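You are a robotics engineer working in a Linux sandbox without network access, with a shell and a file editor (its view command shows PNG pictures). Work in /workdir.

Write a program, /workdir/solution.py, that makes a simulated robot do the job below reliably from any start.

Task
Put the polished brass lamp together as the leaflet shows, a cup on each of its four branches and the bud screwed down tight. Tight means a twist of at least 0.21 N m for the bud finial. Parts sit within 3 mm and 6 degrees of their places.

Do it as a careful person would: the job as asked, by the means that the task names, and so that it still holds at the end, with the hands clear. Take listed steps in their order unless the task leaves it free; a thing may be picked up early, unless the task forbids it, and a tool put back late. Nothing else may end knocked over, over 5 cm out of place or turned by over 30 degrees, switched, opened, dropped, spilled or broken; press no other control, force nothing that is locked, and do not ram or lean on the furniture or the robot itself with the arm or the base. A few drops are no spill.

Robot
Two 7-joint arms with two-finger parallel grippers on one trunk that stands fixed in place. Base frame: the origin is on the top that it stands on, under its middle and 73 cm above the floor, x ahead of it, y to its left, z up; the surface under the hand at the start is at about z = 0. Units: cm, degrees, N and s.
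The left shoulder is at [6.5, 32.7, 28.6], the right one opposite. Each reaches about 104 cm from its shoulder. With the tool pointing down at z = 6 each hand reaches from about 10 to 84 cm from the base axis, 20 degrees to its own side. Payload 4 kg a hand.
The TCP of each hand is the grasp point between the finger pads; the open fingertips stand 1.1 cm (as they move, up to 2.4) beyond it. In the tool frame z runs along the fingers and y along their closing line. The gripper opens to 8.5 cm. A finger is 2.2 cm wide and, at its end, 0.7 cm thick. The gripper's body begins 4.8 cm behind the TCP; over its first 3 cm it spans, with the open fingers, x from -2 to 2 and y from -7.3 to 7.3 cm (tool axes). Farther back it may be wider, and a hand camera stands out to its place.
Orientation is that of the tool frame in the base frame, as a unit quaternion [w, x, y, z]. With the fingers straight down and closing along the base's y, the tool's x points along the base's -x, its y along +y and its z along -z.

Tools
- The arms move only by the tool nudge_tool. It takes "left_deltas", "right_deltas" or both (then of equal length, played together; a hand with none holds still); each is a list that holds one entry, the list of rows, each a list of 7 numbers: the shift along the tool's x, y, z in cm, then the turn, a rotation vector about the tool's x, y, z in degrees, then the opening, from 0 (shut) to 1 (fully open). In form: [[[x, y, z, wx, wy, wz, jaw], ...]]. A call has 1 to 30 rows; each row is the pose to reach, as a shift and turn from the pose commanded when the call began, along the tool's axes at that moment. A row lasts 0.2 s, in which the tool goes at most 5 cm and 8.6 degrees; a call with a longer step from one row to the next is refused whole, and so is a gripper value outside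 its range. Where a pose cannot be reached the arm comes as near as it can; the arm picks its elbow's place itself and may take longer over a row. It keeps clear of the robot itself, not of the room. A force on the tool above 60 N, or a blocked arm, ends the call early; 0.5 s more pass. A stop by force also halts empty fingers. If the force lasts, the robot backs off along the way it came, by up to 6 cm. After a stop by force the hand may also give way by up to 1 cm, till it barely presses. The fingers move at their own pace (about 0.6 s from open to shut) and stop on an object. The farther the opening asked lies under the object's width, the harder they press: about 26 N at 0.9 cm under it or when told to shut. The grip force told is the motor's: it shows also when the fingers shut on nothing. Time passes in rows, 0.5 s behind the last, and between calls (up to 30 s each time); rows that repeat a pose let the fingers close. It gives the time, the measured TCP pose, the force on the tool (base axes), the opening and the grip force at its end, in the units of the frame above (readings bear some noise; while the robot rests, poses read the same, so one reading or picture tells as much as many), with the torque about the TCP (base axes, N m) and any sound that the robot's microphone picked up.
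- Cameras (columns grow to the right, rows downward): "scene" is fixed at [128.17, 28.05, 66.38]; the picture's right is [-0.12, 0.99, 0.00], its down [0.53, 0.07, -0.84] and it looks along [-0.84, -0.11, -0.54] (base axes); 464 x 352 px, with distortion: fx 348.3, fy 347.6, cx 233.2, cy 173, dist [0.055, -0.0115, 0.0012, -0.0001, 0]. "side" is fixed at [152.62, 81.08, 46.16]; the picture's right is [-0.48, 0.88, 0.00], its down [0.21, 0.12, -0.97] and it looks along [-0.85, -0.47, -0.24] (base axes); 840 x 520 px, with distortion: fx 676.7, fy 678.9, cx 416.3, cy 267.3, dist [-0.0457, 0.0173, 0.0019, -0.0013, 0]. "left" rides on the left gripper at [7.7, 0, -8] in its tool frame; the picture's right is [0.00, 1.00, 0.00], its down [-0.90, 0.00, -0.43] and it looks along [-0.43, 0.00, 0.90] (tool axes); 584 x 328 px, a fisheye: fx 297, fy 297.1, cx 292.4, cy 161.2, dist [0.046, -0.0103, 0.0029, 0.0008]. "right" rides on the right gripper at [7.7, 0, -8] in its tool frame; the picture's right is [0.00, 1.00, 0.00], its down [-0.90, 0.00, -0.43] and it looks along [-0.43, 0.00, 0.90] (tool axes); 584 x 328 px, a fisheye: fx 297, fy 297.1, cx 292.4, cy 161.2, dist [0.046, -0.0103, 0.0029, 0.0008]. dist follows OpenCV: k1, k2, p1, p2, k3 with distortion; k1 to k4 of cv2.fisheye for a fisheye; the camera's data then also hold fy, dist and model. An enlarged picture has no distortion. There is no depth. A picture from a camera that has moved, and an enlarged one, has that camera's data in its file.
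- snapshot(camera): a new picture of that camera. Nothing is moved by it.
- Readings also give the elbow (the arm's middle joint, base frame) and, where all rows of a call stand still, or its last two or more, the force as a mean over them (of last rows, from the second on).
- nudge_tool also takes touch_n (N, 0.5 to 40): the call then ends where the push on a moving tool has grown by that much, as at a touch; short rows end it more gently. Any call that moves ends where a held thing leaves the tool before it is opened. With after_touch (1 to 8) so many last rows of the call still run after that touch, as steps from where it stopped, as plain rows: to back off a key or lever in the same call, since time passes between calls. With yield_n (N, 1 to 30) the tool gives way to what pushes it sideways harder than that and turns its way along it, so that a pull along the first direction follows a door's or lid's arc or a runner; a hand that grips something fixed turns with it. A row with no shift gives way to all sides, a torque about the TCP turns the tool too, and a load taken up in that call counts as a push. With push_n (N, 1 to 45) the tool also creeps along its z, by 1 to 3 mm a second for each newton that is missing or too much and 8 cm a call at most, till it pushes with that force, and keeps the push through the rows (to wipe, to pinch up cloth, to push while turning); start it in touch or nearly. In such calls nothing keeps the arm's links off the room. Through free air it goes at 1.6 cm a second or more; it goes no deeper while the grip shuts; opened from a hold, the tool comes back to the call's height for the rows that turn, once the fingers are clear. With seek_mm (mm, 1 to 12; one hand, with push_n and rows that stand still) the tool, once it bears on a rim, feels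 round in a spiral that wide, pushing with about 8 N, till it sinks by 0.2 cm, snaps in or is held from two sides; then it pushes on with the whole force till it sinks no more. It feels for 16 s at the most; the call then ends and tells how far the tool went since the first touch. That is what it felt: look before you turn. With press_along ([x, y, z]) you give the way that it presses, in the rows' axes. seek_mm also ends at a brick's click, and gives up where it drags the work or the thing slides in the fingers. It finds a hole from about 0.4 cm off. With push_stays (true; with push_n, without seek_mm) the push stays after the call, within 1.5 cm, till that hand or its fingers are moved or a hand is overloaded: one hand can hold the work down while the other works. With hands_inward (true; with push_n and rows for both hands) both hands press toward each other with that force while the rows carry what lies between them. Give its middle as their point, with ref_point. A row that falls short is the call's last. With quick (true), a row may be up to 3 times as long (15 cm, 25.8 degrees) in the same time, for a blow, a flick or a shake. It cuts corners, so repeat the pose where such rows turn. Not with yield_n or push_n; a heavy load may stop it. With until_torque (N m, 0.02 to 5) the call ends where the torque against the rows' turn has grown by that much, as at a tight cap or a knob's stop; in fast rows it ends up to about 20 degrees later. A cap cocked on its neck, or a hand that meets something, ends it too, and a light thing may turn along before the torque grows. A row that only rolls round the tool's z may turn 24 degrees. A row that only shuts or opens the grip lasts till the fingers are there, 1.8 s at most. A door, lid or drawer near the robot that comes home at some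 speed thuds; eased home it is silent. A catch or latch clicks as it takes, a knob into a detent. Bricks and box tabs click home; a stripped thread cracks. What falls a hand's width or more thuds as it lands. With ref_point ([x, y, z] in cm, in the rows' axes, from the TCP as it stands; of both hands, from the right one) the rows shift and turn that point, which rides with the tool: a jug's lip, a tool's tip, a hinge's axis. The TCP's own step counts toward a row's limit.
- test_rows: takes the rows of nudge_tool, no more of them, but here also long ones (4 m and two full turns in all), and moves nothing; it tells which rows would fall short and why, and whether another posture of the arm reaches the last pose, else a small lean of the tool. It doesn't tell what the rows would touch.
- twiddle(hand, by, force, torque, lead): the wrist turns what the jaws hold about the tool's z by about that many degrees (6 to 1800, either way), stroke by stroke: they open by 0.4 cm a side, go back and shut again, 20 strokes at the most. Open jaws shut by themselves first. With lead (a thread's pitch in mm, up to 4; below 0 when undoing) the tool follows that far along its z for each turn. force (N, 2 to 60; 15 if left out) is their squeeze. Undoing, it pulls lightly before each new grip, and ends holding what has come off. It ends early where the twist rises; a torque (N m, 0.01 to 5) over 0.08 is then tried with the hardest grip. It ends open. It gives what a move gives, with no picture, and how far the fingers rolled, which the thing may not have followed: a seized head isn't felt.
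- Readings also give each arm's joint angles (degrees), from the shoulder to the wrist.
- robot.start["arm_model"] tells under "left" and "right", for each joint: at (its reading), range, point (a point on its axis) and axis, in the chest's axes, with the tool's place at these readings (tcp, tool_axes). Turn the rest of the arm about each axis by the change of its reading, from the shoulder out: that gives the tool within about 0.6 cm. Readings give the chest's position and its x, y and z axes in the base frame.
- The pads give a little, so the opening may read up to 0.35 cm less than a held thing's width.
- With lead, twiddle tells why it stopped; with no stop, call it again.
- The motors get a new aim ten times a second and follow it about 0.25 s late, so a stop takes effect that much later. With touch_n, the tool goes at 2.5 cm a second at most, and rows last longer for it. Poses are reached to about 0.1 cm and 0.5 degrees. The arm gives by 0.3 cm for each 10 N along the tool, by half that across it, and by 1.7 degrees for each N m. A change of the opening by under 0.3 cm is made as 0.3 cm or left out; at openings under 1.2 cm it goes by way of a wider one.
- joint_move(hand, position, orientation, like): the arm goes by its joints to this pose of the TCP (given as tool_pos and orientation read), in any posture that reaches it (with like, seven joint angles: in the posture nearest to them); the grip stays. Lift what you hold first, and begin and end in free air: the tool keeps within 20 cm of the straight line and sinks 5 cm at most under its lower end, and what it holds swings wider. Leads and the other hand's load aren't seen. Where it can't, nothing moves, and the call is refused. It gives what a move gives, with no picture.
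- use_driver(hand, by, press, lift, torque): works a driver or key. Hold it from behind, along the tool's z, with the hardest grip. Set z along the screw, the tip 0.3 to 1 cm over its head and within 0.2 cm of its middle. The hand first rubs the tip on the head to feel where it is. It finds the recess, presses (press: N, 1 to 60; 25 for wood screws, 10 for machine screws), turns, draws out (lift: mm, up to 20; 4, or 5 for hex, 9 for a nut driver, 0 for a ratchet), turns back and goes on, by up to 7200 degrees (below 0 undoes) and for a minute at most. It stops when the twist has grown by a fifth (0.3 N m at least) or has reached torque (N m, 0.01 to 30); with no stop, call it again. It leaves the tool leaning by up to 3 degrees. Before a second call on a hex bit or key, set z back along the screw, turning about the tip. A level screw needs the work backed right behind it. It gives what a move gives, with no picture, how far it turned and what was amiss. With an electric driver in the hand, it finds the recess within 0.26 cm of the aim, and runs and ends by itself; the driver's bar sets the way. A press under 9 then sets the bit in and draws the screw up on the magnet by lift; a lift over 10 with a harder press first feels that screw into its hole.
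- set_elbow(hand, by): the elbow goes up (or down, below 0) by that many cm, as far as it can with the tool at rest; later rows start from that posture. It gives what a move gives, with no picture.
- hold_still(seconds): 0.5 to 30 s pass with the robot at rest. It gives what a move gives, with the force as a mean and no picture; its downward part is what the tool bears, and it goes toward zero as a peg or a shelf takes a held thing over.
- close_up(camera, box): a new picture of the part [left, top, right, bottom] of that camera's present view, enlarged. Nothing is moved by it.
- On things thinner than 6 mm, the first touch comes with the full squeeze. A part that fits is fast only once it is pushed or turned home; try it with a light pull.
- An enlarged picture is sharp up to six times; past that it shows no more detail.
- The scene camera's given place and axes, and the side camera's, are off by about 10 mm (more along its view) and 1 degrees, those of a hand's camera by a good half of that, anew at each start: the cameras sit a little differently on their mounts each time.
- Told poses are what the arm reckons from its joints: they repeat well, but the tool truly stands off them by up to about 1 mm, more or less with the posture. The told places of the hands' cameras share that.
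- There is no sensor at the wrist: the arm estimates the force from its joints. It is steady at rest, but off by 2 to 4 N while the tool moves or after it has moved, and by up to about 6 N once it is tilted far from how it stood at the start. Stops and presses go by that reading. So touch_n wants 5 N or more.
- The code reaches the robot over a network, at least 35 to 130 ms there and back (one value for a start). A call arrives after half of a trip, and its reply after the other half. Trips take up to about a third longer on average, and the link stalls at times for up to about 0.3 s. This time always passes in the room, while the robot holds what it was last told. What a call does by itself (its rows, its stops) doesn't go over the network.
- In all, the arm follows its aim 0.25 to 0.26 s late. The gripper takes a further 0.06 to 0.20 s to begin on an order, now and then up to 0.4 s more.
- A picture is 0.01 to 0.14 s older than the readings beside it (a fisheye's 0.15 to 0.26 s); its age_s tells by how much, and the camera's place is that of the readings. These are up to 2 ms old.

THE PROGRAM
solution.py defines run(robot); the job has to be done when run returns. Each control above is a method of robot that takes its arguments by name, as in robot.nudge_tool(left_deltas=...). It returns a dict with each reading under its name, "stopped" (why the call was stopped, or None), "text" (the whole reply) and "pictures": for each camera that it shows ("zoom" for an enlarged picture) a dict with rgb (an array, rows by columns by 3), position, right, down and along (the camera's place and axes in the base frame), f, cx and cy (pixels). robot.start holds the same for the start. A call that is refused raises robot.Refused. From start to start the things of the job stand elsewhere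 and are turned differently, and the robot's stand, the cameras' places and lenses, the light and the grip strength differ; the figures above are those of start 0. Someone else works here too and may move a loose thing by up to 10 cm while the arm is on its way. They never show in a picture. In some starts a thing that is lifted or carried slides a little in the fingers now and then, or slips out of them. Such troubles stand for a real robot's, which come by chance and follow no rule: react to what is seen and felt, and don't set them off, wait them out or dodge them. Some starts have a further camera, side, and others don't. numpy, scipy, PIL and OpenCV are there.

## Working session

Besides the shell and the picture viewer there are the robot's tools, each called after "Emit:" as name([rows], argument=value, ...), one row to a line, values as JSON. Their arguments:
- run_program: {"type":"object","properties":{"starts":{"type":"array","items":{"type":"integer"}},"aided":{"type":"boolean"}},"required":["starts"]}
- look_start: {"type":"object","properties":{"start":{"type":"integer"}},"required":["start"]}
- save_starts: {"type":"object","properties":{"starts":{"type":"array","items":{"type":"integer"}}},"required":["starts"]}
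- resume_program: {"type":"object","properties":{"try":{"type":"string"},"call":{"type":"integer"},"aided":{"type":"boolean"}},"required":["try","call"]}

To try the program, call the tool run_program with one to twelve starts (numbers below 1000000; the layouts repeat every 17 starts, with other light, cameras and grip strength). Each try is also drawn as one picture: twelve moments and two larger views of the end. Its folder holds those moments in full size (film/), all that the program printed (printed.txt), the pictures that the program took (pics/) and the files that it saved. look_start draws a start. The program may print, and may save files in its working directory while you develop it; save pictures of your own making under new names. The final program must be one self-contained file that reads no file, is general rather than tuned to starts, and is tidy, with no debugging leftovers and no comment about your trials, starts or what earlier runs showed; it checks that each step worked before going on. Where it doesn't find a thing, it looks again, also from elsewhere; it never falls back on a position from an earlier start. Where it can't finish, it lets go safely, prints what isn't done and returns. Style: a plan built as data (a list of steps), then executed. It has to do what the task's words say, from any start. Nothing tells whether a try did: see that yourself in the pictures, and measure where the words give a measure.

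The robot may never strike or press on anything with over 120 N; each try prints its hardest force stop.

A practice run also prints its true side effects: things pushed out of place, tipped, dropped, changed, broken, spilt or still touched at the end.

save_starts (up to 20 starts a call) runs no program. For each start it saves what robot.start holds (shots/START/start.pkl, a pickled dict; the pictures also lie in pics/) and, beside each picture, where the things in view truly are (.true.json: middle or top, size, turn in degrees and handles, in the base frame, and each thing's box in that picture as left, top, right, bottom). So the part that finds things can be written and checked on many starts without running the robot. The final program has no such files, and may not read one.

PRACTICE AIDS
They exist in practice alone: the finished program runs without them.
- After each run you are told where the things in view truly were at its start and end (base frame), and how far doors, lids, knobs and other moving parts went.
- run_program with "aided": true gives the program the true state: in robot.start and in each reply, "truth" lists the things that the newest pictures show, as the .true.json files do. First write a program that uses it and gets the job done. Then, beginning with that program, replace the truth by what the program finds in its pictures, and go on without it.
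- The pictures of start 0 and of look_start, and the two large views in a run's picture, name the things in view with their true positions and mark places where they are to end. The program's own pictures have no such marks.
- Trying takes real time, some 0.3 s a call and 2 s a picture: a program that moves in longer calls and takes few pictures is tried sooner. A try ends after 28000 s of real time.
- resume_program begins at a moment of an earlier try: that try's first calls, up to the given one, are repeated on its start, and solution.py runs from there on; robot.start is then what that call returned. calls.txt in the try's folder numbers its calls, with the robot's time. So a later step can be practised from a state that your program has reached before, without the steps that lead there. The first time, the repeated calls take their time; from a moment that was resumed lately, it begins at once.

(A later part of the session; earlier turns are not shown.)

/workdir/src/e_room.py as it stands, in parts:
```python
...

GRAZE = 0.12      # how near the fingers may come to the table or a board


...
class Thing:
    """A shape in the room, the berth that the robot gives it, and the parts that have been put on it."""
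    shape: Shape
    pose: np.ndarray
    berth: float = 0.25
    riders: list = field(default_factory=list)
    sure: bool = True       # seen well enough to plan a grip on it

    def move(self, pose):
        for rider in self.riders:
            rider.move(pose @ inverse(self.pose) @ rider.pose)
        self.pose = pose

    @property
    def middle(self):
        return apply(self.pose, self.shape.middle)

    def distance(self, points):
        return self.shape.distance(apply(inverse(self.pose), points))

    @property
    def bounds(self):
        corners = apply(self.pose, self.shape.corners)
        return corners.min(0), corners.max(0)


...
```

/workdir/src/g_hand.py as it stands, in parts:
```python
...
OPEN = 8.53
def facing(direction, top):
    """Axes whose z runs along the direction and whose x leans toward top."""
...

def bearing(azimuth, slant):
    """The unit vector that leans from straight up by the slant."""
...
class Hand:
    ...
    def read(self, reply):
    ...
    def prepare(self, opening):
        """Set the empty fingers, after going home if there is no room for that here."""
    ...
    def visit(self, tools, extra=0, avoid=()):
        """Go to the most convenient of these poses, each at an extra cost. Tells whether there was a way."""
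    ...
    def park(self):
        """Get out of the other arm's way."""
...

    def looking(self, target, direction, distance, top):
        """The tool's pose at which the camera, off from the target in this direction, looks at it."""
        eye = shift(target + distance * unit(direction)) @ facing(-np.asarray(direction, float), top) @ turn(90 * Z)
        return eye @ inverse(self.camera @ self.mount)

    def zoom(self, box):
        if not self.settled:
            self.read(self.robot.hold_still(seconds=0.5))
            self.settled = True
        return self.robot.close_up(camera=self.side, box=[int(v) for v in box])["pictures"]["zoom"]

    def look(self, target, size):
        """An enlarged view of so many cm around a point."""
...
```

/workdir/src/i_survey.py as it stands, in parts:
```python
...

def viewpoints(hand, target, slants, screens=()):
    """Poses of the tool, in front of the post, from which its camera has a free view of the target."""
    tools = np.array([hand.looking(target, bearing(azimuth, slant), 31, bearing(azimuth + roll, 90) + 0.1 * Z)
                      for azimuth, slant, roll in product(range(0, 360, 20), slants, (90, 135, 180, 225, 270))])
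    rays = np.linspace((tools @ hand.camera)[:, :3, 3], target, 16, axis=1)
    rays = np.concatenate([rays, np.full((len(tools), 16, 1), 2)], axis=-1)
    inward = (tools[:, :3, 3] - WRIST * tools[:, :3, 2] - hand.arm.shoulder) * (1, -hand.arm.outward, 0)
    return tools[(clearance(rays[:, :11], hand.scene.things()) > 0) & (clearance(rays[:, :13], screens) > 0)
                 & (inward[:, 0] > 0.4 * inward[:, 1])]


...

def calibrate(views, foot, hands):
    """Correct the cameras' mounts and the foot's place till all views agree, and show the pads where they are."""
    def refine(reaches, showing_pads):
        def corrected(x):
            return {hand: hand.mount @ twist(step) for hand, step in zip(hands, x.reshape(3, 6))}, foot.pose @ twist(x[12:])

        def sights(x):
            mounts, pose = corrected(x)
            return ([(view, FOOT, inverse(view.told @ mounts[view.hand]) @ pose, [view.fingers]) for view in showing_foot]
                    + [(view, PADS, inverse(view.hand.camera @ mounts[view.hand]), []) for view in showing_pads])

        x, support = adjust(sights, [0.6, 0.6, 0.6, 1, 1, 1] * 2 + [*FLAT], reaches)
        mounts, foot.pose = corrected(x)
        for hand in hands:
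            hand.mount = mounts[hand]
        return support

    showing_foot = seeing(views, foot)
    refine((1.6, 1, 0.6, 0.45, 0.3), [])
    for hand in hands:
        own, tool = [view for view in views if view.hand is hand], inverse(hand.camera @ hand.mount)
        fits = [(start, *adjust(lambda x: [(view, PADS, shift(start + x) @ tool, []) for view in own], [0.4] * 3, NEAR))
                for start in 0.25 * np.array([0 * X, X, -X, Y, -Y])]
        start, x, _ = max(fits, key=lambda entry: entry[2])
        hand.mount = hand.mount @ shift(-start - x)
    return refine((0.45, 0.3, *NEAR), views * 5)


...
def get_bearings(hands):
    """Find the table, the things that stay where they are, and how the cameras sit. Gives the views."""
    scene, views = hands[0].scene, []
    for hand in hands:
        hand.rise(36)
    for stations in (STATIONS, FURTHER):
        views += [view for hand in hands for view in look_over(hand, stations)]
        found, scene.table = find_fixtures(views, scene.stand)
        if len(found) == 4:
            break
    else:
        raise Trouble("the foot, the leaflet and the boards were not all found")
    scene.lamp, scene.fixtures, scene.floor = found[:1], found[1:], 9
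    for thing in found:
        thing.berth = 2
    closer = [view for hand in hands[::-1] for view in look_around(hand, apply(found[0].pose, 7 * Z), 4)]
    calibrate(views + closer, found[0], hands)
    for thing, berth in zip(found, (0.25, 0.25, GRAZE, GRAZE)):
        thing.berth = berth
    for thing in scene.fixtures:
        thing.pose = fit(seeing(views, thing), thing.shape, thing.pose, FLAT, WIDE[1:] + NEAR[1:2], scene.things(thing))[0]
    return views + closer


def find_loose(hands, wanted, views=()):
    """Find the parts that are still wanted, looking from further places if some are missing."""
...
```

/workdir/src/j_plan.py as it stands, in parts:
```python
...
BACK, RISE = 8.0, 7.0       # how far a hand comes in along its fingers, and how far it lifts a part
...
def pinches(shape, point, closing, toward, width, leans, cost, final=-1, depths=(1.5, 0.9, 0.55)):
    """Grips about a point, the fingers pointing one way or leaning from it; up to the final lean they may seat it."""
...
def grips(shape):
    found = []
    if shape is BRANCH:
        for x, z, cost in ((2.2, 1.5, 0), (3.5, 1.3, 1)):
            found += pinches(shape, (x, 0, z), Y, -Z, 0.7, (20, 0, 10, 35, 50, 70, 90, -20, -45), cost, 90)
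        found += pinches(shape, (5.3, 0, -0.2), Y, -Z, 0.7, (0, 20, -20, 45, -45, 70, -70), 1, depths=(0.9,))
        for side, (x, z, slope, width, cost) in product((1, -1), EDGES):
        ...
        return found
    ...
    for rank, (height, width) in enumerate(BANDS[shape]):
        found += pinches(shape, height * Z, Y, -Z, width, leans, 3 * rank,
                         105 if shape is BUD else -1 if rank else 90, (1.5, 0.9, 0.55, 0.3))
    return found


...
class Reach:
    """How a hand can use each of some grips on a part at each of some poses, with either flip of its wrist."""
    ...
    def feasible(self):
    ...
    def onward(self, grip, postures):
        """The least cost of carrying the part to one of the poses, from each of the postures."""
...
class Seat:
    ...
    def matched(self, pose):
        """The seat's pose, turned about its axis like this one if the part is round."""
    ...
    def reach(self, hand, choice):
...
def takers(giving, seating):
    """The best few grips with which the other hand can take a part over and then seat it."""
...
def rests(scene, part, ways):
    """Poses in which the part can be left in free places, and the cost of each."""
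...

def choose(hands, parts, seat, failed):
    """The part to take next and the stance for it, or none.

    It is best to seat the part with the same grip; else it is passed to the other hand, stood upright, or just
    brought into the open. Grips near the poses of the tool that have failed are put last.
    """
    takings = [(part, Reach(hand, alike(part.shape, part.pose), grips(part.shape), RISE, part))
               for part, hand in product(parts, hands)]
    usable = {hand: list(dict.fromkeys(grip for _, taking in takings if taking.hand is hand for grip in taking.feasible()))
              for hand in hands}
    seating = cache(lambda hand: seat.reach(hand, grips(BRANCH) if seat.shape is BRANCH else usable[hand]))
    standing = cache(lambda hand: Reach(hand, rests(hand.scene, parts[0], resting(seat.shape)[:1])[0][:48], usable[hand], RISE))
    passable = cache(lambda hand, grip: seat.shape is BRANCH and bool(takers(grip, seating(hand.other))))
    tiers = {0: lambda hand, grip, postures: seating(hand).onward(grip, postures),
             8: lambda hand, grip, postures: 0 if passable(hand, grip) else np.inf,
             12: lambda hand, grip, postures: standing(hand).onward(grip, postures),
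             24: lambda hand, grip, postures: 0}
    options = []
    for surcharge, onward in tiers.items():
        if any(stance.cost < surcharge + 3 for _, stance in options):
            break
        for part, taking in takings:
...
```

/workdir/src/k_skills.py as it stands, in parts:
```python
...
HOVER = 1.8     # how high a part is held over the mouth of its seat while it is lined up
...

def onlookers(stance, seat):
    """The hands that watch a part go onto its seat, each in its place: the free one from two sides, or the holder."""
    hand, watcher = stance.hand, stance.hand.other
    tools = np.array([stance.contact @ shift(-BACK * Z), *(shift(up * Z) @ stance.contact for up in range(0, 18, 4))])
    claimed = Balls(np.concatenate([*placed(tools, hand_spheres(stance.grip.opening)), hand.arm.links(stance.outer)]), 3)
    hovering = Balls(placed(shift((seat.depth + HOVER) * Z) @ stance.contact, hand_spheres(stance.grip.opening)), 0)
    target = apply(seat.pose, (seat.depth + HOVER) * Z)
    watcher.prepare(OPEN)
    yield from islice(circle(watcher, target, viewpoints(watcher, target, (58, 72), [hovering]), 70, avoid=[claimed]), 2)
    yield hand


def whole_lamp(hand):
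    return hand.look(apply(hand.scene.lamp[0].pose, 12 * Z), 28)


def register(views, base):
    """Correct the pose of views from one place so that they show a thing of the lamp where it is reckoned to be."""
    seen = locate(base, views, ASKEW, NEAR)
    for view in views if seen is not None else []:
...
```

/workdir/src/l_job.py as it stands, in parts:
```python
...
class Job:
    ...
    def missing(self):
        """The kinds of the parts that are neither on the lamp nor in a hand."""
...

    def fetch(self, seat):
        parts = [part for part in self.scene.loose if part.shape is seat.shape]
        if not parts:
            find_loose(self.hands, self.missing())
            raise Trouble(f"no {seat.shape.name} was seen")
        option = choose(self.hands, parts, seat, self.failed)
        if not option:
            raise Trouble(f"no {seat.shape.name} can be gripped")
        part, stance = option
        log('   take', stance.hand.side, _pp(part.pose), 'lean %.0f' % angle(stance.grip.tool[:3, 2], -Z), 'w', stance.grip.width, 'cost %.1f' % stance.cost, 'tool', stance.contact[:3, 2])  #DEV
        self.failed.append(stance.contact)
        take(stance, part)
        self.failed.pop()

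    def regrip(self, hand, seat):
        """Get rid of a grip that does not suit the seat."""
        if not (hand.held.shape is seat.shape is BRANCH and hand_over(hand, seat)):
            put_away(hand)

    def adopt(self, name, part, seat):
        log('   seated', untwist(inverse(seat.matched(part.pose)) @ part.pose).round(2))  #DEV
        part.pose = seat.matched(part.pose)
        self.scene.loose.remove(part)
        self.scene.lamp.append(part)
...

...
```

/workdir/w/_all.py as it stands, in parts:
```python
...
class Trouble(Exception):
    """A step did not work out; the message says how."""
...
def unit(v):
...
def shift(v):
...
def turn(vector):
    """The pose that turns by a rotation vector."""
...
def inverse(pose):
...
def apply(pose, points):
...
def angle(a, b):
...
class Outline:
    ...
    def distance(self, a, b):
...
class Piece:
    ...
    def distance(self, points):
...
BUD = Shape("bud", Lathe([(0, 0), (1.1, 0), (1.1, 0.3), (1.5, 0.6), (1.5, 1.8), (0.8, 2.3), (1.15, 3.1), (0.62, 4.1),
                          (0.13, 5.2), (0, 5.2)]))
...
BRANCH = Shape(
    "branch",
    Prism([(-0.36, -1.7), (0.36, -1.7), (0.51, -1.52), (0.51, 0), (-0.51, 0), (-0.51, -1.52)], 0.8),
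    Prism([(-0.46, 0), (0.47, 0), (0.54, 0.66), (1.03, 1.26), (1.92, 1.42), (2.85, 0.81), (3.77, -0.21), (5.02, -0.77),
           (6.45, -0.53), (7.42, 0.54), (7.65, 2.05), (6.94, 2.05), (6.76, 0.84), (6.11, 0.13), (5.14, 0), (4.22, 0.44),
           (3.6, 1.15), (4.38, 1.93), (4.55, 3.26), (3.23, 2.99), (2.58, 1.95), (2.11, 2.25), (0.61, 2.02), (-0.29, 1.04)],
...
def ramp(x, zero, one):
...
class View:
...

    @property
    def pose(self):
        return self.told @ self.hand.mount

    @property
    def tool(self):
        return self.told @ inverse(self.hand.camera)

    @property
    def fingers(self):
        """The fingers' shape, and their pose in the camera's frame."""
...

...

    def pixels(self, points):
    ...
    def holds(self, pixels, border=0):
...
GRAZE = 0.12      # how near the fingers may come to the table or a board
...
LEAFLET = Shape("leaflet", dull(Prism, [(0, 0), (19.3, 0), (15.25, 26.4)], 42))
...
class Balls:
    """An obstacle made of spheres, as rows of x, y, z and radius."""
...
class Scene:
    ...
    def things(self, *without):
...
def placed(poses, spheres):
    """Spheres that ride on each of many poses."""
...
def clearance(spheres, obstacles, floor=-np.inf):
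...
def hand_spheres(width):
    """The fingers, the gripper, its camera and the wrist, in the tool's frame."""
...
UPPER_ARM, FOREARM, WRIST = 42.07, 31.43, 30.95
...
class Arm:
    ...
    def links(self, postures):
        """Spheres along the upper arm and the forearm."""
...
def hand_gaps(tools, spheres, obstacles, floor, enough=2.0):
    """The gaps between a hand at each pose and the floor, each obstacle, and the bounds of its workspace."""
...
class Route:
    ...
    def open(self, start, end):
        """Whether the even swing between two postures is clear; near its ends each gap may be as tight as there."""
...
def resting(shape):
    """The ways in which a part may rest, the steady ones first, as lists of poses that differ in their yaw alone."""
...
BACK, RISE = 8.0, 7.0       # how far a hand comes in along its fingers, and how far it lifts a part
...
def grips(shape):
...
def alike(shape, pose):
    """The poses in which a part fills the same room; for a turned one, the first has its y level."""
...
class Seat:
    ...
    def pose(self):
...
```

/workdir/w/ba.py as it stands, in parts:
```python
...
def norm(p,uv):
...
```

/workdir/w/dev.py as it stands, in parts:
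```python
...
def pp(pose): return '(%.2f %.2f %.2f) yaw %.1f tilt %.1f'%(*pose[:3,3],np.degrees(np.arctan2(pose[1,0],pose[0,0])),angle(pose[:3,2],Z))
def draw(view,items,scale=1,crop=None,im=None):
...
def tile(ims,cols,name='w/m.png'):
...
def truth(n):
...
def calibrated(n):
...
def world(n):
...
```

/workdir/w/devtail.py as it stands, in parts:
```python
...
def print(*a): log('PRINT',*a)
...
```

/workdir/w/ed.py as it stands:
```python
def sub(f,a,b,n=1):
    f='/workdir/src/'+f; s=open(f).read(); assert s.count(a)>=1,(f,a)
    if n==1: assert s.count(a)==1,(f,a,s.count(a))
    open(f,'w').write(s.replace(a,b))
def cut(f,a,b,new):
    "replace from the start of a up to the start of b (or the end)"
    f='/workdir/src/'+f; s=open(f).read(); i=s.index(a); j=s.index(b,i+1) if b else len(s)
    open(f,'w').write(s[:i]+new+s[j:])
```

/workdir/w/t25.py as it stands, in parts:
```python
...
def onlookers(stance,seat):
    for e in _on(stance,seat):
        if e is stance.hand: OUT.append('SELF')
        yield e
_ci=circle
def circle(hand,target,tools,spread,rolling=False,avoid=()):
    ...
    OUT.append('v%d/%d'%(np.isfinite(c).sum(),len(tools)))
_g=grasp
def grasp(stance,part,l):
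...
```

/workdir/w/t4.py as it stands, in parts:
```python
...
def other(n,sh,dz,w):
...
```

```bash
cd /workdir; python - <<'E'
exec(open('/workdir/w/ed.py').read())
cut('i_survey.py','def viewpoints(','def calibrate','''def viewpoints(hand, target, slants, distance=31, pans=(0,), screens=()):
    """Poses of the tool, in front of the post, from which its camera has a free view of the target."""
    tools = np.array([hand.looking(target, bearing(azimuth, slant), distance, bearing(azimuth + roll, 90) + 0.1 * Z, pan)
                      for azimuth, slant, roll, pan in product(range(0, 360, 20), slants, range(90, 271, 45), pans)])
    rays = np.linspace((tools @ hand.camera)[:, :3, 3], target, int(distance / 2) + 1, axis=1)
    rays = np.concatenate([rays, np.full((*rays.shape[:2], 1), 2)], axis=-1)
    inward = (tools[:, :3, 3] - WRIST * tools[:, :3, 2] - hand.arm.shoulder) * (1, -hand.arm.outward, 0)
    return tools[(clearance(rays[:, :-5], hand.scene.things()) > 0) & (clearance(rays[:, :-3], screens) > 0)
                 & (inward[:, 0] > 0.4 * inward[:, 1])]


def parallax(hand, tools, target, eye):
    """The angles at the target between an eye and the hand's camera at each pose of the tool."""
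    return angle((tools @ hand.camera)[..., :3, 3] - target, eye - target)


def look_around(hand, target, count, slants=(25, 45)):
    """Views of a place from sides and with rolls that differ as much as the arm allows."""
    hand.other.park()
    tools, views = viewpoints(hand, target, slants), []
    likeness = np.zeros(len(tools))
    while len(views) < count and hand.visit(tools, likeness):
        views.append(hand.look(target, 30))
        likeness += 6 * ramp(parallax(hand, tools, target, hand.eye), 45, 15)
        if count > 2:
            likeness += 4 * ramp(angle(tools[:, :3, 0], hand.pose[:3, 0]), 70, 0)
    return views


''')
cut('g_hand.py','    def looking(','    def zoom','''    @property
    def eye(self):
        return (self.pose @ self.camera)[:3, 3]

    def looking(self, target, direction, distance, top, pan=0):
        """The tool's pose at which the camera, off from the target in this direction, looks at it (or so far aside)."""
        eye = shift(target + distance * unit(direction)) @ facing(-unit(direction), top) @ turn(90 * Z) @ turn(pan * Y)
        return eye @ inverse(self.camera @ self.mount)

''')
cut('k_skills.py','def onlookers(','def whole_lamp','''def onlookers(stance, seat):
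    """The hands that watch a part go onto its seat, each in its place: the free one from two sides, or the holder."""
    hand, watcher, spheres = stance.hand, stance.hand.other, hand_spheres(stance.grip.opening)
    path = np.array([stance.contact @ shift(-BACK * Z), *(shift(up * Z) @ stance.contact for up in range(0, 18, 4))])
    claimed = Balls(np.concatenate([*placed(path, spheres), hand.arm.links(stance.outer)]), 3)
    hovering, target = (shift((seat.depth + HOVER) * Z) @ pose for pose in (stance.contact, seat.pose))
    target = target[:3, 3]
    watcher.prepare(OPEN)
    tools = viewpoints(watcher, target, (50, 62, 74), 25, (0, 30, -30), [Balls(placed(hovering, spheres), 0)])
    likeness = 3 * ramp(parallax(watcher, tools, target, (hovering @ hand.camera)[:3, 3]), 70, 20)
    for _ in range(2):
        if watcher.visit(tools, likeness, [claimed]):
            yield watcher
            angles = parallax(watcher, tools, target, watcher.eye)
            likeness = np.where(angles > 35, 6 * ramp(angles, 70, 35), np.inf)
    yield hand


''')
s=open('w/t25.py').read()
i=s.index('_ci=circle'); j=s.index('_g=grasp')
s=s[:i]+s[j:]
s=s.replace("""    for e in _on(stance,seat):
        if e is stance.hand: OUT.append('SELF')
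""","""    eyes=[]; t=apply(seat.pose,(seat.depth+HOVER)*Z)
    for e in _on(stance,seat):
        if e is stance.hand: OUT.append('SELF%d'%len(eyes))
        eyes.append(e.eye-t)
        if len(eyes)==2: OUT.append('v%.0f'%angle(*eyes))
""")
open('w/t25.py','w').write(s)
E
export OMP_NUM_THREADS=1; (python w/t25.py 2 4 5 0 > w/o1.txt 2>&1 &  python w/t25.py 7 8 10 13 > w/o2.txt 2>&1; wait); cat w/o1.txt w/o2.txt | sed -E 's/TROUBLE no bud can be gripped//g; s/\/[0-9.]+\([0-9]+\)//g' | cut -c1-620
```

```text
2 cpu 52 robot 699 | sto r60 v56 | hub l40 v72 | bra l90 r0 SELF1 v61 | bra l90 r20 v57 | bra r90 l20 v76 | bra r105 l20 v42 | sli l80 v72 | dis l0 v92 | bud l90 v83 | tig | cup l0 v92 | cup l15 v38 | cup l0 v56 | cup r30 v56
4 cpu 36 robot 640 | sto r60 v57 | hub l40 SELF1 v74 | bra r20 v42 | bra r90 l10 v72 | bra r90 l0 SELF1 v54 | bra l90 r35 v42 | sli l30 v74 | dis r0 v92 | bud r70 SELF1 v71 | tig | cup r15 v79 | cup l30 v87 | cup l30 v76 | cup r15 v101
5 cpu 25 robot 389 | sto l60 SELF1 v80 | hub l40 SELF1 v74 | bra r20 v56 | bra r20 v74 | bra l90 r35 v72 | bra r90 l20 v38 | sli l105 l70 v57 | dis r0 v74 | bud        FAILED
0 cpu 40 robot 599 | sto l60 v57 | hub l40 v87 | bra l20 v87 | bra l0 v72 | bra l75 r10 v72 | bra l90 r35 v72 | sli l30 v101 | dis l0 v92 | bud l70 v42 | tig | cup l0 v59 | cup l15 v102 | cup l0 v65 | cup l0 v72
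7 cpu 52 robot 627 | sto l50 SELF0 | hub l40 v72 | bra r20 v72 | bra r90 l20 v79 | bra r79 l20 v57 | bra l90 r20 v95 | sli l30 v95 | dis r0 v72 | bud r60 v57 | tig | cup l15 SELF1 v50 | cup l0 v69 | cup l0 v56 | cup l15 v38
8 cpu 52 robot 661 | sto r60 v57 | hub l40 v72 | bra r20 v76 | bra l10 v74 | bra r90 l0 NOWAY SELF1 v61 | bra r79 NOWAY l10 NOWAY v57 | sli l30 v72 | dis r0 v91 | bud r90 v59 | tig | cup r15 v92 | cup r15 v38 | cup l30 v72 | cup l90 v79
10 cpu 39 robot 608 | sto l60 v57 | hub l40 v72 | bra r20 v42 | bra l0 v72 | bra r90 l0 NOWAY NOWAY SELF0 | bra r75 l20 v72 | sli r30 v101 | dis r0 v92 | bud r60 v42 | tig | cup r15 v79 | cup r15 v38 | cup l30 v72 | cup l90 v65
13 cpu 44 robot 646 | sto l50 SELF1 v76 | hub r40 SELF0 | bra r90 l35 v87 | bra l101 r10 v74 | bra r101 l20 v72 | bra l67 r10 v72 | sli l30 v87 | dis l0 v87 | bud r90 v72 | tig | cup l0 v113 | cup l0 SELF1 v79 | cup l0 v92 | cup l45 v72
```

```bash
cd /workdir; cat > w/t31.py <<'E'
exec(open('/workdir/w/dev.py').read())
sc,L,R=world(5); leaf=sc.fixtures[0]; print(pp(leaf.pose))
for p in sc.loose: print(p.shape.name,pp(p.pose),'leaflet gap %.2f'%leaf.distance(apply(p.pose,p.shape.skin)).min(), apply(inverse(leaf.pose),p.middle).round(1))
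print([ (x['name'],x['centre'],x.get('size'),x.get('tilt')) for x in truth(5) if 'leaf' in x['name'] or 'bud' in x['name']])
V,_,F=calibrated(5); bud=[p for p in sc.loose if p.shape is BUD][0]
ims=[]
for v in V:
    px=v.pixels(bud.middle)
    if v.holds(px,10): ims.append(draw(v,[(BUD,bud.pose),(LEAFLET,leaf.pose)],400,10))
tile(ims[:3],3)
E
OMP_NUM_THREADS=1 python w/t31.py; ls runs/013_start11 shots/5/pics | head -20
```

```text
(50.22 -36.17 -0.01) yaw -0.3 tilt 0.1
branch (9.58 16.61 0.51) yaw -40.9 tilt 94.1 leaflet gap 35.75 [-38.5  49.5   0.9]
hub (30.98 -25.90 0.80) yaw -0.1 tilt 0.0 leaflet gap 16.57 [-19.3  10.2   1.9]
slim stem (15.02 -24.97 1.18) yaw -179.6 tilt 87.5 leaflet gap 35.23 [-37.7  10.8   1.3]
branch (26.30 14.16 2.50) yaw 176.7 tilt 0.7 leaflet gap 28.78 [-28.   50.4   3.3]
cup (28.95 -35.37 0.80) yaw -0.0 tilt 0.0 leaflet gap 20.00 [-21.3   0.7   2.2]
stout stem (38.83 -24.32 0.80) yaw 0.0 tilt 0.0 leaflet gap 9.88 [-11.4  11.8   2.8]
cup (19.77 -33.15 0.80) yaw -0.0 tilt 0.0 leaflet gap 29.19 [-30.5   2.9   2.2]
cup (26.64 -46.37 0.80) yaw 0.0 tilt 0.0 leaflet gap 22.26 [-23.5 -10.3   2.2]
branch (36.57 40.22 0.56) yaw -110.3 tilt 86.5 leaflet gap 48.49 [-16.1  73.1   1.2]
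dish (40.35 -45.81 0.80) yaw 44.4 tilt 0.0 leaflet gap 6.08 [-9.8 -9.7  2. ]
branch (24.03 26.81 2.54) yaw 144.5 tilt 10.5 leaflet gap 41.09 [-29.7  65.1   2.7]
cup (17.96 -45.13 0.80) yaw 0.0 tilt 0.0 leaflet gap 30.97 [-32.2  -9.1   2.2]
bud (49.36 -34.42 1.94) yaw 75.0 tilt 105.9 leaflet gap 0.27 [-1.5 -0.7  1.2]
[('bud finial', [48.7, -36.9, 1.2], [3.1, 3.1, 5.2], 106), ('brass lamp leaflet', [59.9, -36.4, 13.3], [42.0, 19.3, 26.5], 0)]
runs/013_start11:
calls.txt
film
film.png
log.pkl
pics
printed.txt
solution.py
trace.txt

shots/5/pics:
000_left.json
000_left.png
000_left.true.json
000_right.json
000_right.png
000_right.true.json
000_scene.json
000_scene.png
000_scene.true.json
```

View /workdir/w/m.png

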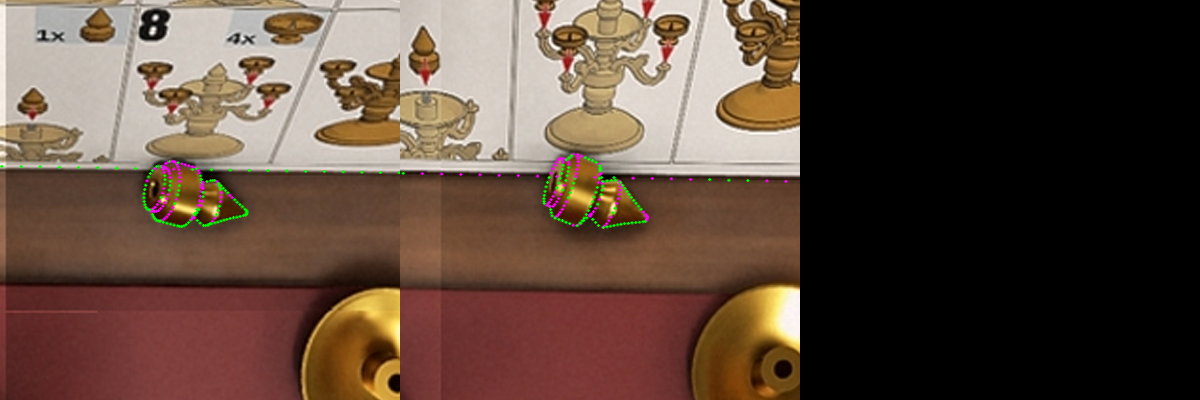

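```bash
cd /workdir; cat > w/t32.py <<'E'
exec(open('/workdir/w/dev.py').read())
sc,L,R=world(5); leaf=sc.fixtures[0]; leaf.berth=0; bud=[p for p in sc.loose if p.shape is BUD][0]
res=[]
for g in grips(BUD):
    for aside in (0,.2,-.2):
        C=alike(BUD,bud.pose)@g.tool@shift(aside*Y); C=C[C[:,2,2]<0]
        if not len(C): continue
        G=np.min([hand_gaps(C@shift(-b*Z),hand_spheres(g.opening),[leaf],GRAZE)[:2] for b in (0,1.5,4)],axis=0)
        for c,(f,l) in zip(C,G.T):
            if f>=0: res.append((round(l,2),aside,g.width,g.opening,round(angle(g.tool[:3,2],-Z)),round(g.cost,1),c[:3,2].round(2).tolist()))
res.sort(key=lambda r:-r[0])
for r in [r for r in res if r[1]==0][:6]+res[:6]: print(r)
E
OMP_NUM_THREADS=1 python w/t32.py
```

```text
(np.float64(0.13), 0, 2.3, 3.0, 105, np.float64(9.4), [0.24, -0.06, -0.97])
(np.float64(0.13), 0, 2.3, 3.0, 105, 10.9, [0.24, -0.06, -0.97])
(np.float64(-0.06), 0, 3.05, 3.8, 105, np.float64(6.4), [0.46, -0.14, -0.88])
(np.float64(-0.06), 0, 3.05, 3.8, 105, 7.9, [0.46, -0.14, -0.88])
(np.float64(-0.11), 0, 2.3, 3.0, 90, np.float64(9.0), [0.07, 0.27, -0.96])
(np.float64(-0.11), 0, 2.3, 3.0, 90, 10.6, [0.07, 0.27, -0.96])
(np.float64(0.27), 0.2, 2.3, 3.0, 105, np.float64(9.4), [0.24, -0.06, -0.97])
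(np.float64(0.27), -0.2, 2.3, 3.0, 105, 10.9, [0.24, -0.06, -0.97])
(np.float64(0.18), -0.2, 3.05, 3.8, 105, np.float64(6.4), [0.46, -0.14, -0.88])
(np.float64(0.18), 0.2, 3.05, 3.8, 105, 7.9, [0.46, -0.14, -0.88])
(np.float64(0.13), 0, 2.3, 3.0, 105, np.float64(9.4), [0.24, -0.06, -0.97])
(np.float64(0.13), 0, 2.3, 3.0, 105, 10.9, [0.24, -0.06, -0.97])
```

```bash
cd /workdir; python - <<'E'
exec(open('/workdir/w/ed.py').read())
sub('j_plan.py','''        found += pinches(shape, height * Z, Y, -Z, width, leans, 3 * rank,''','''        found += pinches(shape, height * Z, Y, -Z, width, (*leans, 120, 135), 3 * rank,''')
cut('j_plan.py','def choose(','    options = []','''def choose(hands, parts, seat, failed):
    """The part to take next, of some that are alike, and the stance for it; or none.

    It is best to seat the part with the same grip; else it is passed to the other hand, stood upright, or just
    brought into the open. Grips near the poses of the tool that have failed are put last.
    """
    scene, shape = hands[0].scene, parts[0].shape
    takings = [(part, Reach(hand, alike(shape, part.pose), grips(shape), RISE, part))
               for part, hand in product(parts, hands)]

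    def usable(hand):
        return list(dict.fromkeys(grip for _, taking in takings if taking.hand is hand for grip in taking.feasible()))

    seating = cache(lambda hand: seat.reach(hand, grips(shape) if shape is BRANCH else usable(hand)))
    standing = cache(lambda hand: Reach(hand, rests(scene, parts[0], resting(shape)[:1])[0][:48], usable(hand), RISE))
    passable = cache(lambda hand, grip: shape is BRANCH and bool(takers(grip, seating(hand.other))))
    tiers = {0: lambda hand, grip, postures: seating(hand).onward(grip, postures),
             8: lambda hand, grip, postures: 0 if passable(hand, grip) else np.inf,
             12: lambda hand, grip, postures: standing(hand).onward(grip, postures),
             24: lambda hand, grip, postures: 0}
''')
sub('j_plan.py','''    for surcharge, onward in tiers.items():
''','''    for surcharge, onward in list(tiers.items())[0 if shape is seat.shape else 2:]:
''')
cut('l_job.py','    def fetch(','        part, stance = option','''    def fetch(self, seat):
        """Pick up a part for the seat. If none is free, the fingers may brush a neighbour, or it is taken away."""
        scene = self.scene
        parts = [part for part in scene.loose if part.shape is seat.shape]
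        if not parts:
            find_loose(self.hands, self.missing())
            raise Trouble(f"no {seat.shape.name} was seen")
        neighbours = [[other] for other in scene.loose if other not in parts
                      and any(np.linalg.norm(other.middle - part.middle) < 10 for part in parts)]
        for berth, choice in [(BERTH, parts), (-0.15, parts), *product([BERTH], neighbours)]:
            for thing in [scene.fixtures[0], *scene.loose]:
                thing.berth = berth
            if option := choose(self.hands, choice, seat, self.failed):
                break
        else:
            for part in parts:
                part.sure = False
            raise Trouble(f"no {seat.shape.name} can be gripped")
''')
sub('e_room.py','''GRAZE = 0.12      # how near the fingers may come to the table or a board
''','''GRAZE, BERTH = 0.12, 0.25      # how near the fingers may come to the table or a board, and to other things
''')
sub('e_room.py','berth: float = 0.25','berth: float = BERTH')
sub('i_survey.py','(0.25, 0.25, GRAZE, GRAZE)','(BERTH, BERTH, GRAZE, GRAZE)')
sub('l_job.py','''        part.pose = seat.matched(part.pose)
        self.scene.loose''','''        part.pose, part.berth = seat.matched(part.pose), BERTH
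        self.scene.loose''')
E
export OMP_NUM_THREADS=1; python w/t25.py 5 | cut -c1-700; w/build.sh w/e11.py; python w/smoke.py
```

```text
5 cpu 44 robot 609 | sto l60/4.2(2) SELF1 v80 | hub l40/5.8(4) SELF1 v74 | bra r20/0.7(2) v56 | bra r20/0.7(5) v74 | bra l90/4.8(11) r35/0.7(5) v72 | bra r90/1.0(11) l20/0.7(3) v38 | sli l105/2.6(29) l70/2.6(7) v57 | dis r0/2.2(3) v74 | bud r90/2.3(15) NOWAY v72 | tig | cup l0/4.3(1) SELF1 v86 | cup l15/4.3(1) v74 | cup r15/4.3(2) v79 | cup l30/4.3(2) v72
2241 solution.py
  File "/workdir/solution.py", line 1369, in get_bearings
    raise Trouble("the foot, the leaflet and the boards were not all found")
<run_path>.Trouble: the foot, the leaflet and the boards were not all found

   #99 0s/4 joint l q [119, -41, 76, 96, 40, 94, 136] dq 169  -> [42.44, 33.97, 32.34] F [0.0, 0.0, 0.0] w 8.53 
   #100 0s/4 joint r q [21, 27, -22, 82, 10, 73, 137] dq 88  -> [45.58, -5.81, 26.07] F [0.0, 0.0, 0.0] w 8.53 
real 4.339519739151001 cpu 4.898586549
UNDEFINED k in top
UNDEFINED side in top
UNDEFINED segment in top
UNDEFINED s in top
```

Emit:
run_program(starts=[0,3,5,6,8,11])

```text
start 0: the program ran to its end; ended at 1443 s after 809 calls; force stops 0; side effects: none; picture: runs/018_start0/film.png
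truly, at the start (base frame, cm): lamp foot middle [32.4, 10.4, 10.1], turned -60.0 degrees; stout lamp stem middle [40.2, 36.6, 2.8], turned -137.0 degrees; branch hub middle [46.6, 26.8, 1.9], turned 115.0 degrees; slim lamp stem middle [54.7, 24.0, 3.3], turned 35.0 degrees; crown dish middle [51.6, 43.2, 2.0], turned 41.0 degrees; lamp branch middle [4.6, -12.8, 2.7], turned -135.0 degrees; lamp branch middle [17.9, -22.5, 1.2], turned -157.0 degrees; lamp branch middle [18.4, -12.0, 2.7], turned -77.0 degrees; lamp branch middle [25.7, -7.9, 1.3], turned 125.0 degrees; wick cup middle [53.3, 31.4, 2.2], turned 41.0 degrees; wick cup middle [59.3, 36.6, 2.2], turned 41.0 degrees; wick cup middle [61.8, 20.1, 1.4], turned -133.0 degrees; wick cup middle [67.1, 32.7, 2.2], turned 55.0 degrees; bud finial middle [48.8, 35.5, 2.0], turned 77.0 degrees; lamp parts board middle [52.0, 32.2, 0.4], turned 41.0 degrees; brass lamp leaflet middle [36.8, 57.4, 13.3], turned 47.0 degrees
truly, at the end (base frame, cm): lamp foot middle [32.4, 10.5, 10.1], turned -60.0 degrees; stout lamp stem middle [32.3, 10.5, 7.4], turned -158.0 degrees; branch hub middle [32.4, 10.4, 10.5], turned 60.0 degrees; slim lamp stem middle [32.4, 10.4, 14.1], turned 26.0 degrees; crown dish middle [32.4, 10.4, 17.8], turned 16.0 degrees; lamp branch middle [27.4, 13.3, 12.3], turned 150.0 degrees; lamp branch middle [29.5, 5.4, 12.3], turned -120.0 degrees; lamp branch middle [35.3, 15.4, 12.3], turned 60.0 degrees; lamp branch middle [37.3, 7.5, 12.3], turned -30.0 degrees; wick cup middle [37.1, 18.5, 15.2], turned -178.0 degrees; wick cup middle [24.3, 15.1, 15.2], turned 0.0 degrees; wick cup middle [40.4, 5.6, 15.2], turned -133.0 degrees; wick cup middle [27.7, 2.3, 15.2], turned 30.0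 degrees; bud finial middle [32.4, 10.5, 22.1], turned 10.0 degrees; brass lamp leaflet middle [36.8, 57.4, 13.3], turned 47.0 degrees

start 3: the program ran to its end; ended at 1155 s after 657 calls; force stops 0; side effects: none; picture: runs/018_start3/film.png
truly, at the start (base frame, cm): lamp foot middle [31.8, 14.2, 10.1], turned -89.0 degrees; stout lamp stem middle [38.2, 37.3, 2.8], turned -111.0 degrees; branch hub middle [43.1, 28.5, 1.9], turned 50.0 degrees; slim lamp stem middle [57.0, 17.8, 3.3], turned 82.0 degrees; crown dish middle [53.6, 45.5, 2.0], turned 138.0 degrees; lamp branch middle [9.8, -20.5, 2.1], turned -143.0 degrees; lamp branch middle [17.0, -22.5, 1.2], turned 7.0 degrees; lamp branch middle [14.1, 4.0, 0.7], turned -38.0 degrees; lamp branch middle [30.2, -10.3, 1.2], turned 25.0 degrees; wick cup middle [54.1, 31.5, 2.2], turned 45.0 degrees; wick cup middle [61.4, 38.7, 2.2], turned -108.0 degrees; wick cup middle [58.7, 25.2, 2.2], turned -172.0 degrees; wick cup middle [65.4, 31.5, 2.2], turned 45.0 degrees; bud finial middle [46.3, 35.7, 3.4], turned 45.0 degrees; brass lamp leaflet middle [33.5, 55.7, 13.3], turned 46.0 degrees; lamp parts board middle [52.7, 32.2, 0.4], turned 45.0 degrees
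truly, at the end (base frame, cm): lamp foot middle [31.9, 14.2, 10.1], turned -89.0 degrees; stout lamp stem middle [31.9, 14.2, 7.4], turned -126.0 degrees; branch hub middle [31.8, 14.2, 10.5], turned 37.0 degrees; slim lamp stem middle [57.0, 17.8, 3.3], turned 82.0 degrees; crown dish middle [53.6, 45.5, 2.0], turned 138.0 degrees; lamp branch middle [48.0, 0.0, 1.9], turned 120.0 degrees; lamp branch middle [17.0, -22.5, 1.2], turned 7.0 degrees; lamp branch middle [14.1, 4.0, 0.7], turned -38.0 degrees; lamp branch middle [30.2, -10.3, 1.2], turned 25.0 degrees; wick cup middle [54.1, 31.5, 2.2], turned 45.0 degrees; wick cup middle [61.4, 38.7, 2.2], turned -108.0 degrees; wick cup middle [58.7, 25.2, 2.2], turned -172.0 degrees; wick cup middle [65.4, 31.5, 2.2], turned 45.0 degrees; bud finial middle [46.3, 35.7, 3.4], turned 45.0 degrees; brass lamp leaflet middle [33.5, 55.7, 13.3], turned 46.0 degrees

start 5: the program ran to its end; ended at 1053 s after 730 calls; force stops 0; side effects: none; picture: runs/018_start5/film.png
truly, at the start (base frame, cm): lamp foot middle [20.9, -5.6, 10.1], turned 163.0 degrees; stout lamp stem middle [38.9, -24.4, 2.8], turned -134.0 degrees; branch hub middle [31.0, -26.0, 1.9], turned -90.0 degrees; slim lamp stem middle [12.6, -25.2, 1.2], turned -85.0 degrees; crown dish middle [40.4, -46.0, 2.0], turned 114.0 degrees; lamp branch middle [20.8, 29.0, 2.7], turned 144.0 degrees; lamp branch middle [34.5, 36.9, 1.1], turned -110.0 degrees; lamp branch middle [11.9, 13.4, 0.9], turned -41.0 degrees; lamp branch middle [22.4, 14.3, 3.3], turned 177.0 degrees; wick cup middle [29.0, -35.5, 2.2], turned -90.0 degrees; wick cup middle [26.7, -46.5, 2.2], turned 87.0 degrees; wick cup middle [19.8, -33.3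, 2.2], turned -29.0 degrees; wick cup middle [18.0, -45.3, 2.2], turned -176.0 degrees; bud finial middle [48.7, -36.9, 1.2], turned 16.0 degrees; brass lamp leaflet middle [59.9, -36.4, 13.3], turned -90.0 degrees; lamp parts board middle [30.5, -35.0, 0.4], turned -90.0 degrees
truly, at the end (base frame, cm): lamp foot middle [20.9, -5.6, 10.1], turned 163.0 degrees; stout lamp stem middle [20.9, -5.6, 7.4], turned 172.0 degrees; branch hub middle [20.9, -5.6, 10.5], turned -82.0 degrees; slim lamp stem middle [12.6, -25.2, 1.2], turned -85.0 degrees; crown dish middle [40.4, -46.0, 2.0], turned 114.0 degrees; lamp branch middle [20.8, 29.1, 2.7], turned 144.0 degrees; lamp branch middle [34.4, 36.9, 1.1], turned -110.0 degrees; lamp branch middle [11.8, 13.4, 0.9], turned -41.0 degrees; lamp branch middle [44.9, 0.1, 1.9], turned 135.0 degrees; wick cup middle [29.0, -35.5, 2.2], turned -90.0 degrees; wick cup middle [26.7, -46.5, 2.2], turned 87.0 degrees; wick cup middle [19.8, -33.3, 2.2], turned -29.0 degrees; wick cup middle [18.0, -45.3, 2.2], turned -176.0 degrees; bud finial middle [48.7, -36.9, 1.2], turned 16.0 degrees

start 6: the program ran to its end; ended at 1544 s after 902 calls; force stops 0; side effects: none; picture: runs/018_start6/film.png
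truly, at the start (base frame, cm): lamp foot middle [19.8, 4.9, 10.1], turned 175.0 degrees; stout lamp stem middle [41.7, -19.1, 2.8], turned 6.0 degrees; branch hub middle [28.5, -16.9, 1.9], turned -28.0 degrees; slim lamp stem middle [17.6, -17.4, 3.3], turned 158.0 degrees; crown dish middle [37.2, -36.3, 2.0], turned -84.0 degrees; lamp branch middle [33.9, 37.3, 2.1], turned -60.0 degrees; lamp branch middle [21.9, 35.0, 1.5], turned 176.0 degrees; lamp branch middle [18.5, 23.8, 1.5], turned 144.0 degrees; lamp branch middle [26.8, 45.2, 1.1], turned 150.0 degrees; wick cup middle [28.3, -26.9, 2.2], turned -88.0 degrees; wick cup middle [28.5, -34.9, 2.2], turned -88.0 degrees; wick cup middle [20.3, -27.2, 2.2], turned -88.0 degrees; wick cup middle [20.6, -35.2, 2.2], turned -88.0 degrees; bud finial middle [36.8, -24.2, 3.4], turned -88.0 degrees; brass lamp leaflet middle [57.2, -24.9, 13.3], turned -88.0 degrees; lamp parts board middle [29.8, -26.4, 0.4], turned -88.0 degrees
truly, at the end (base frame, cm): lamp foot middle [19.8, 5.0, 10.1], turned 175.0 degrees; stout lamp stem middle [19.8, 4.9, 7.4], turned -99.0 degrees; branch hub middle [19.9, 5.0, 10.5], turned -30.0 degrees; slim lamp stem middle [19.9, 5.0, 14.1], turned 158.0 degrees; crown dish middle [19.8, 5.0, 17.8], turned -82.0 degrees; lamp branch middle [14.8, 7.8, 12.3], turned 150.0 degrees; lamp branch middle [24.9, 2.1, 12.3], turned -30.0 degrees; lamp branch middle [17.0, -0.1, 12.3], turned -120.0 degrees; lamp branch middle [22.7, 10.0, 12.3], turned 60.0 degrees; wick cup middle [15.3, -3.1, 15.2], turned -113.0 degrees; wick cup middle [24.5, 13.1, 15.2], turned -13.0 degrees; wick cup middle [11.8, 9.5, 15.2], turned -147.0 degrees; wick cup middle [27.9, 0.4, 15.2], turned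 -135.0 degrees; bud finial middle [19.8, 5.0, 22.0], turned -105.0 degrees

start 8: the program ran to its end; ended at 2438 s after 1528 calls; force stops 0; side effects: none; picture: runs/018_start8/film.png
truly, at the start (base frame, cm): lamp foot middle [32.9, -19.7, 10.1], turned 113.0 degrees; stout lamp stem middle [40.0, -36.0, 2.8], turned -90.0 degrees; branch hub middle [31.0, -36.0, 1.9], turned -90.0 degrees; slim lamp stem middle [23.6, -37.3, 3.3], turned 34.0 degrees; crown dish middle [42.0, -53.6, 2.0], turned 49.0 degrees; lamp branch middle [15.6, 22.3, 1.2], turned 25.0 degrees; lamp branch middle [32.2, 16.8, 2.1], turned -65.0 degrees; lamp branch middle [16.3, 9.5, 1.5], turned 70.0 degrees; lamp branch middle [20.8, 1.3, 3.3], turned 172.0 degrees; wick cup middle [29.4, -43.3, 2.2], turned -87.0 degrees; wick cup middle [29.4, -56.7, 2.2], turned 22.0 degrees; wick cup middle [19.0, -50.0, 2.2], turned 39.0 degrees; wick cup middle [13.7, -34.3, 1.7], turned -113.0 degrees; bud finial middle [43.3, -40.6, 2.0], turned 67.0 degrees; brass lamp leaflet middle [60.2, -49.7, 13.3], turned -92.0 degrees; lamp parts board middle [30.5, -45.0, 0.4], turned -90.0 degrees
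truly, at the end (base frame, cm): lamp foot middle [42.1, -30.9, 10.1], turned 85.0 degrees; stout lamp stem middle [42.7, -51.4, 2.8], turned -93.0 degrees; branch hub middle [31.8, -41.9, 1.9], turned -108.0 degrees; slim lamp stem middle [24.6, -41.6, 3.3], turned 25.0 degrees; crown dish middle [40.5, -60.1, 2.0], turned 42.0 degrees; lamp branch middle [15.6, 22.3, 1.2], turned 25.0 degrees; lamp branch middle [32.2, 16.8, 2.1], turned -65.0 degrees; lamp branch middle [16.3, 9.5, 1.5], turned 70.0 degrees; lamp branch middle [20.8, 1.3, 3.3], turned 172.0 degrees; wick cup middle [29.4, -48.3, 2.2], turned -95.0 degrees; wick cup middle [27.5, -61.6, 2.2], turned 13.0 degrees; wick cup middle [18.1, -53.5, 2.2], turned 30.0 degrees; wick cup middle [13.7, -34.3, 1.7], turned -113.0 degrees; bud finial middle [48.9, -48.9, 1.2], turned -125.0 degrees

start 11: the program ran to its end; ended at 1598 s after 900 calls; force stops 0; side effects: none; picture: runs/018_start11/film.png
truly, at the start (base frame, cm): lamp foot middle [19.3, 2.8, 10.1], turned 110.0 degrees; stout lamp stem middle [44.0, -16.1, 2.8], turned -179.0 degrees; branch hub middle [29.4, -15.9, 1.9], turned 125.0 degrees; slim lamp stem middle [13.5, -37.4, 1.2], turned 89.0 degrees; crown dish middle [41.0, -34.7, 2.0], turned -155.0 degrees; lamp branch middle [18.8, 27.9, 1.2], turned -131.0 degrees; lamp branch middle [20.4, 41.6, 1.5], turned 152.0 degrees; lamp branch middle [20.7, 36.0, 2.7], turned 146.0 degrees; lamp branch middle [36.2, 41.2, 1.1], turned -123.0 degrees; wick cup middle [31.1, -27.7, 2.2], turned -89.0 degrees; wick cup middle [23.9, -36.5, 2.2], turned -10.0 degrees; wick cup middle [13.8, -18.8, 1.7], turned 139.0 degrees; wick cup middle [21.5, -27.2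, 2.2], turned -26.0 degrees; bud finial middle [37.5, -23.0, 3.4], turned -90.0 degrees; lamp parts board middle [30.5, -25.0, 0.4], turned -90.0 degrees; brass lamp leaflet middle [60.3, -23.0, 13.3], turned -93.0 degrees
truly, at the end (base frame, cm): lamp foot middle [19.3, 2.9, 10.1], turned 109.0 degrees; stout lamp stem middle [19.3, 2.8, 7.4], turned -137.0 degrees; branch hub middle [19.3, 2.9, 10.5], turned 137.0 degrees; slim lamp stem middle [19.4, 2.9, 14.1], turned -52.0 degrees; crown dish middle [19.4, 2.9, 17.8], turned -52.0 degrees; lamp branch middle [15.4, -1.4, 12.3], turned -133.0 degrees; lamp branch middle [23.6, -1.0, 12.3], turned -43.0 degrees; lamp branch middle [15.1, 6.8, 12.3], turned 137.0 degrees; lamp branch middle [23.3, 7.2, 12.3], turned 47.0 degrees; wick cup middle [13.0, -4.0, 15.2], turned -81.0 degrees; wick cup middle [26.2, -3.4, 15.2], turned 36.0 degrees; wick cup middle [25.7, 9.8, 15.2], turned -171.0 degrees; wick cup middle [12.5, 9.2, 15.2], turned -60.0 degrees; bud finial middle [19.3, 2.9, 22.0], turned -28.0 degrees
```

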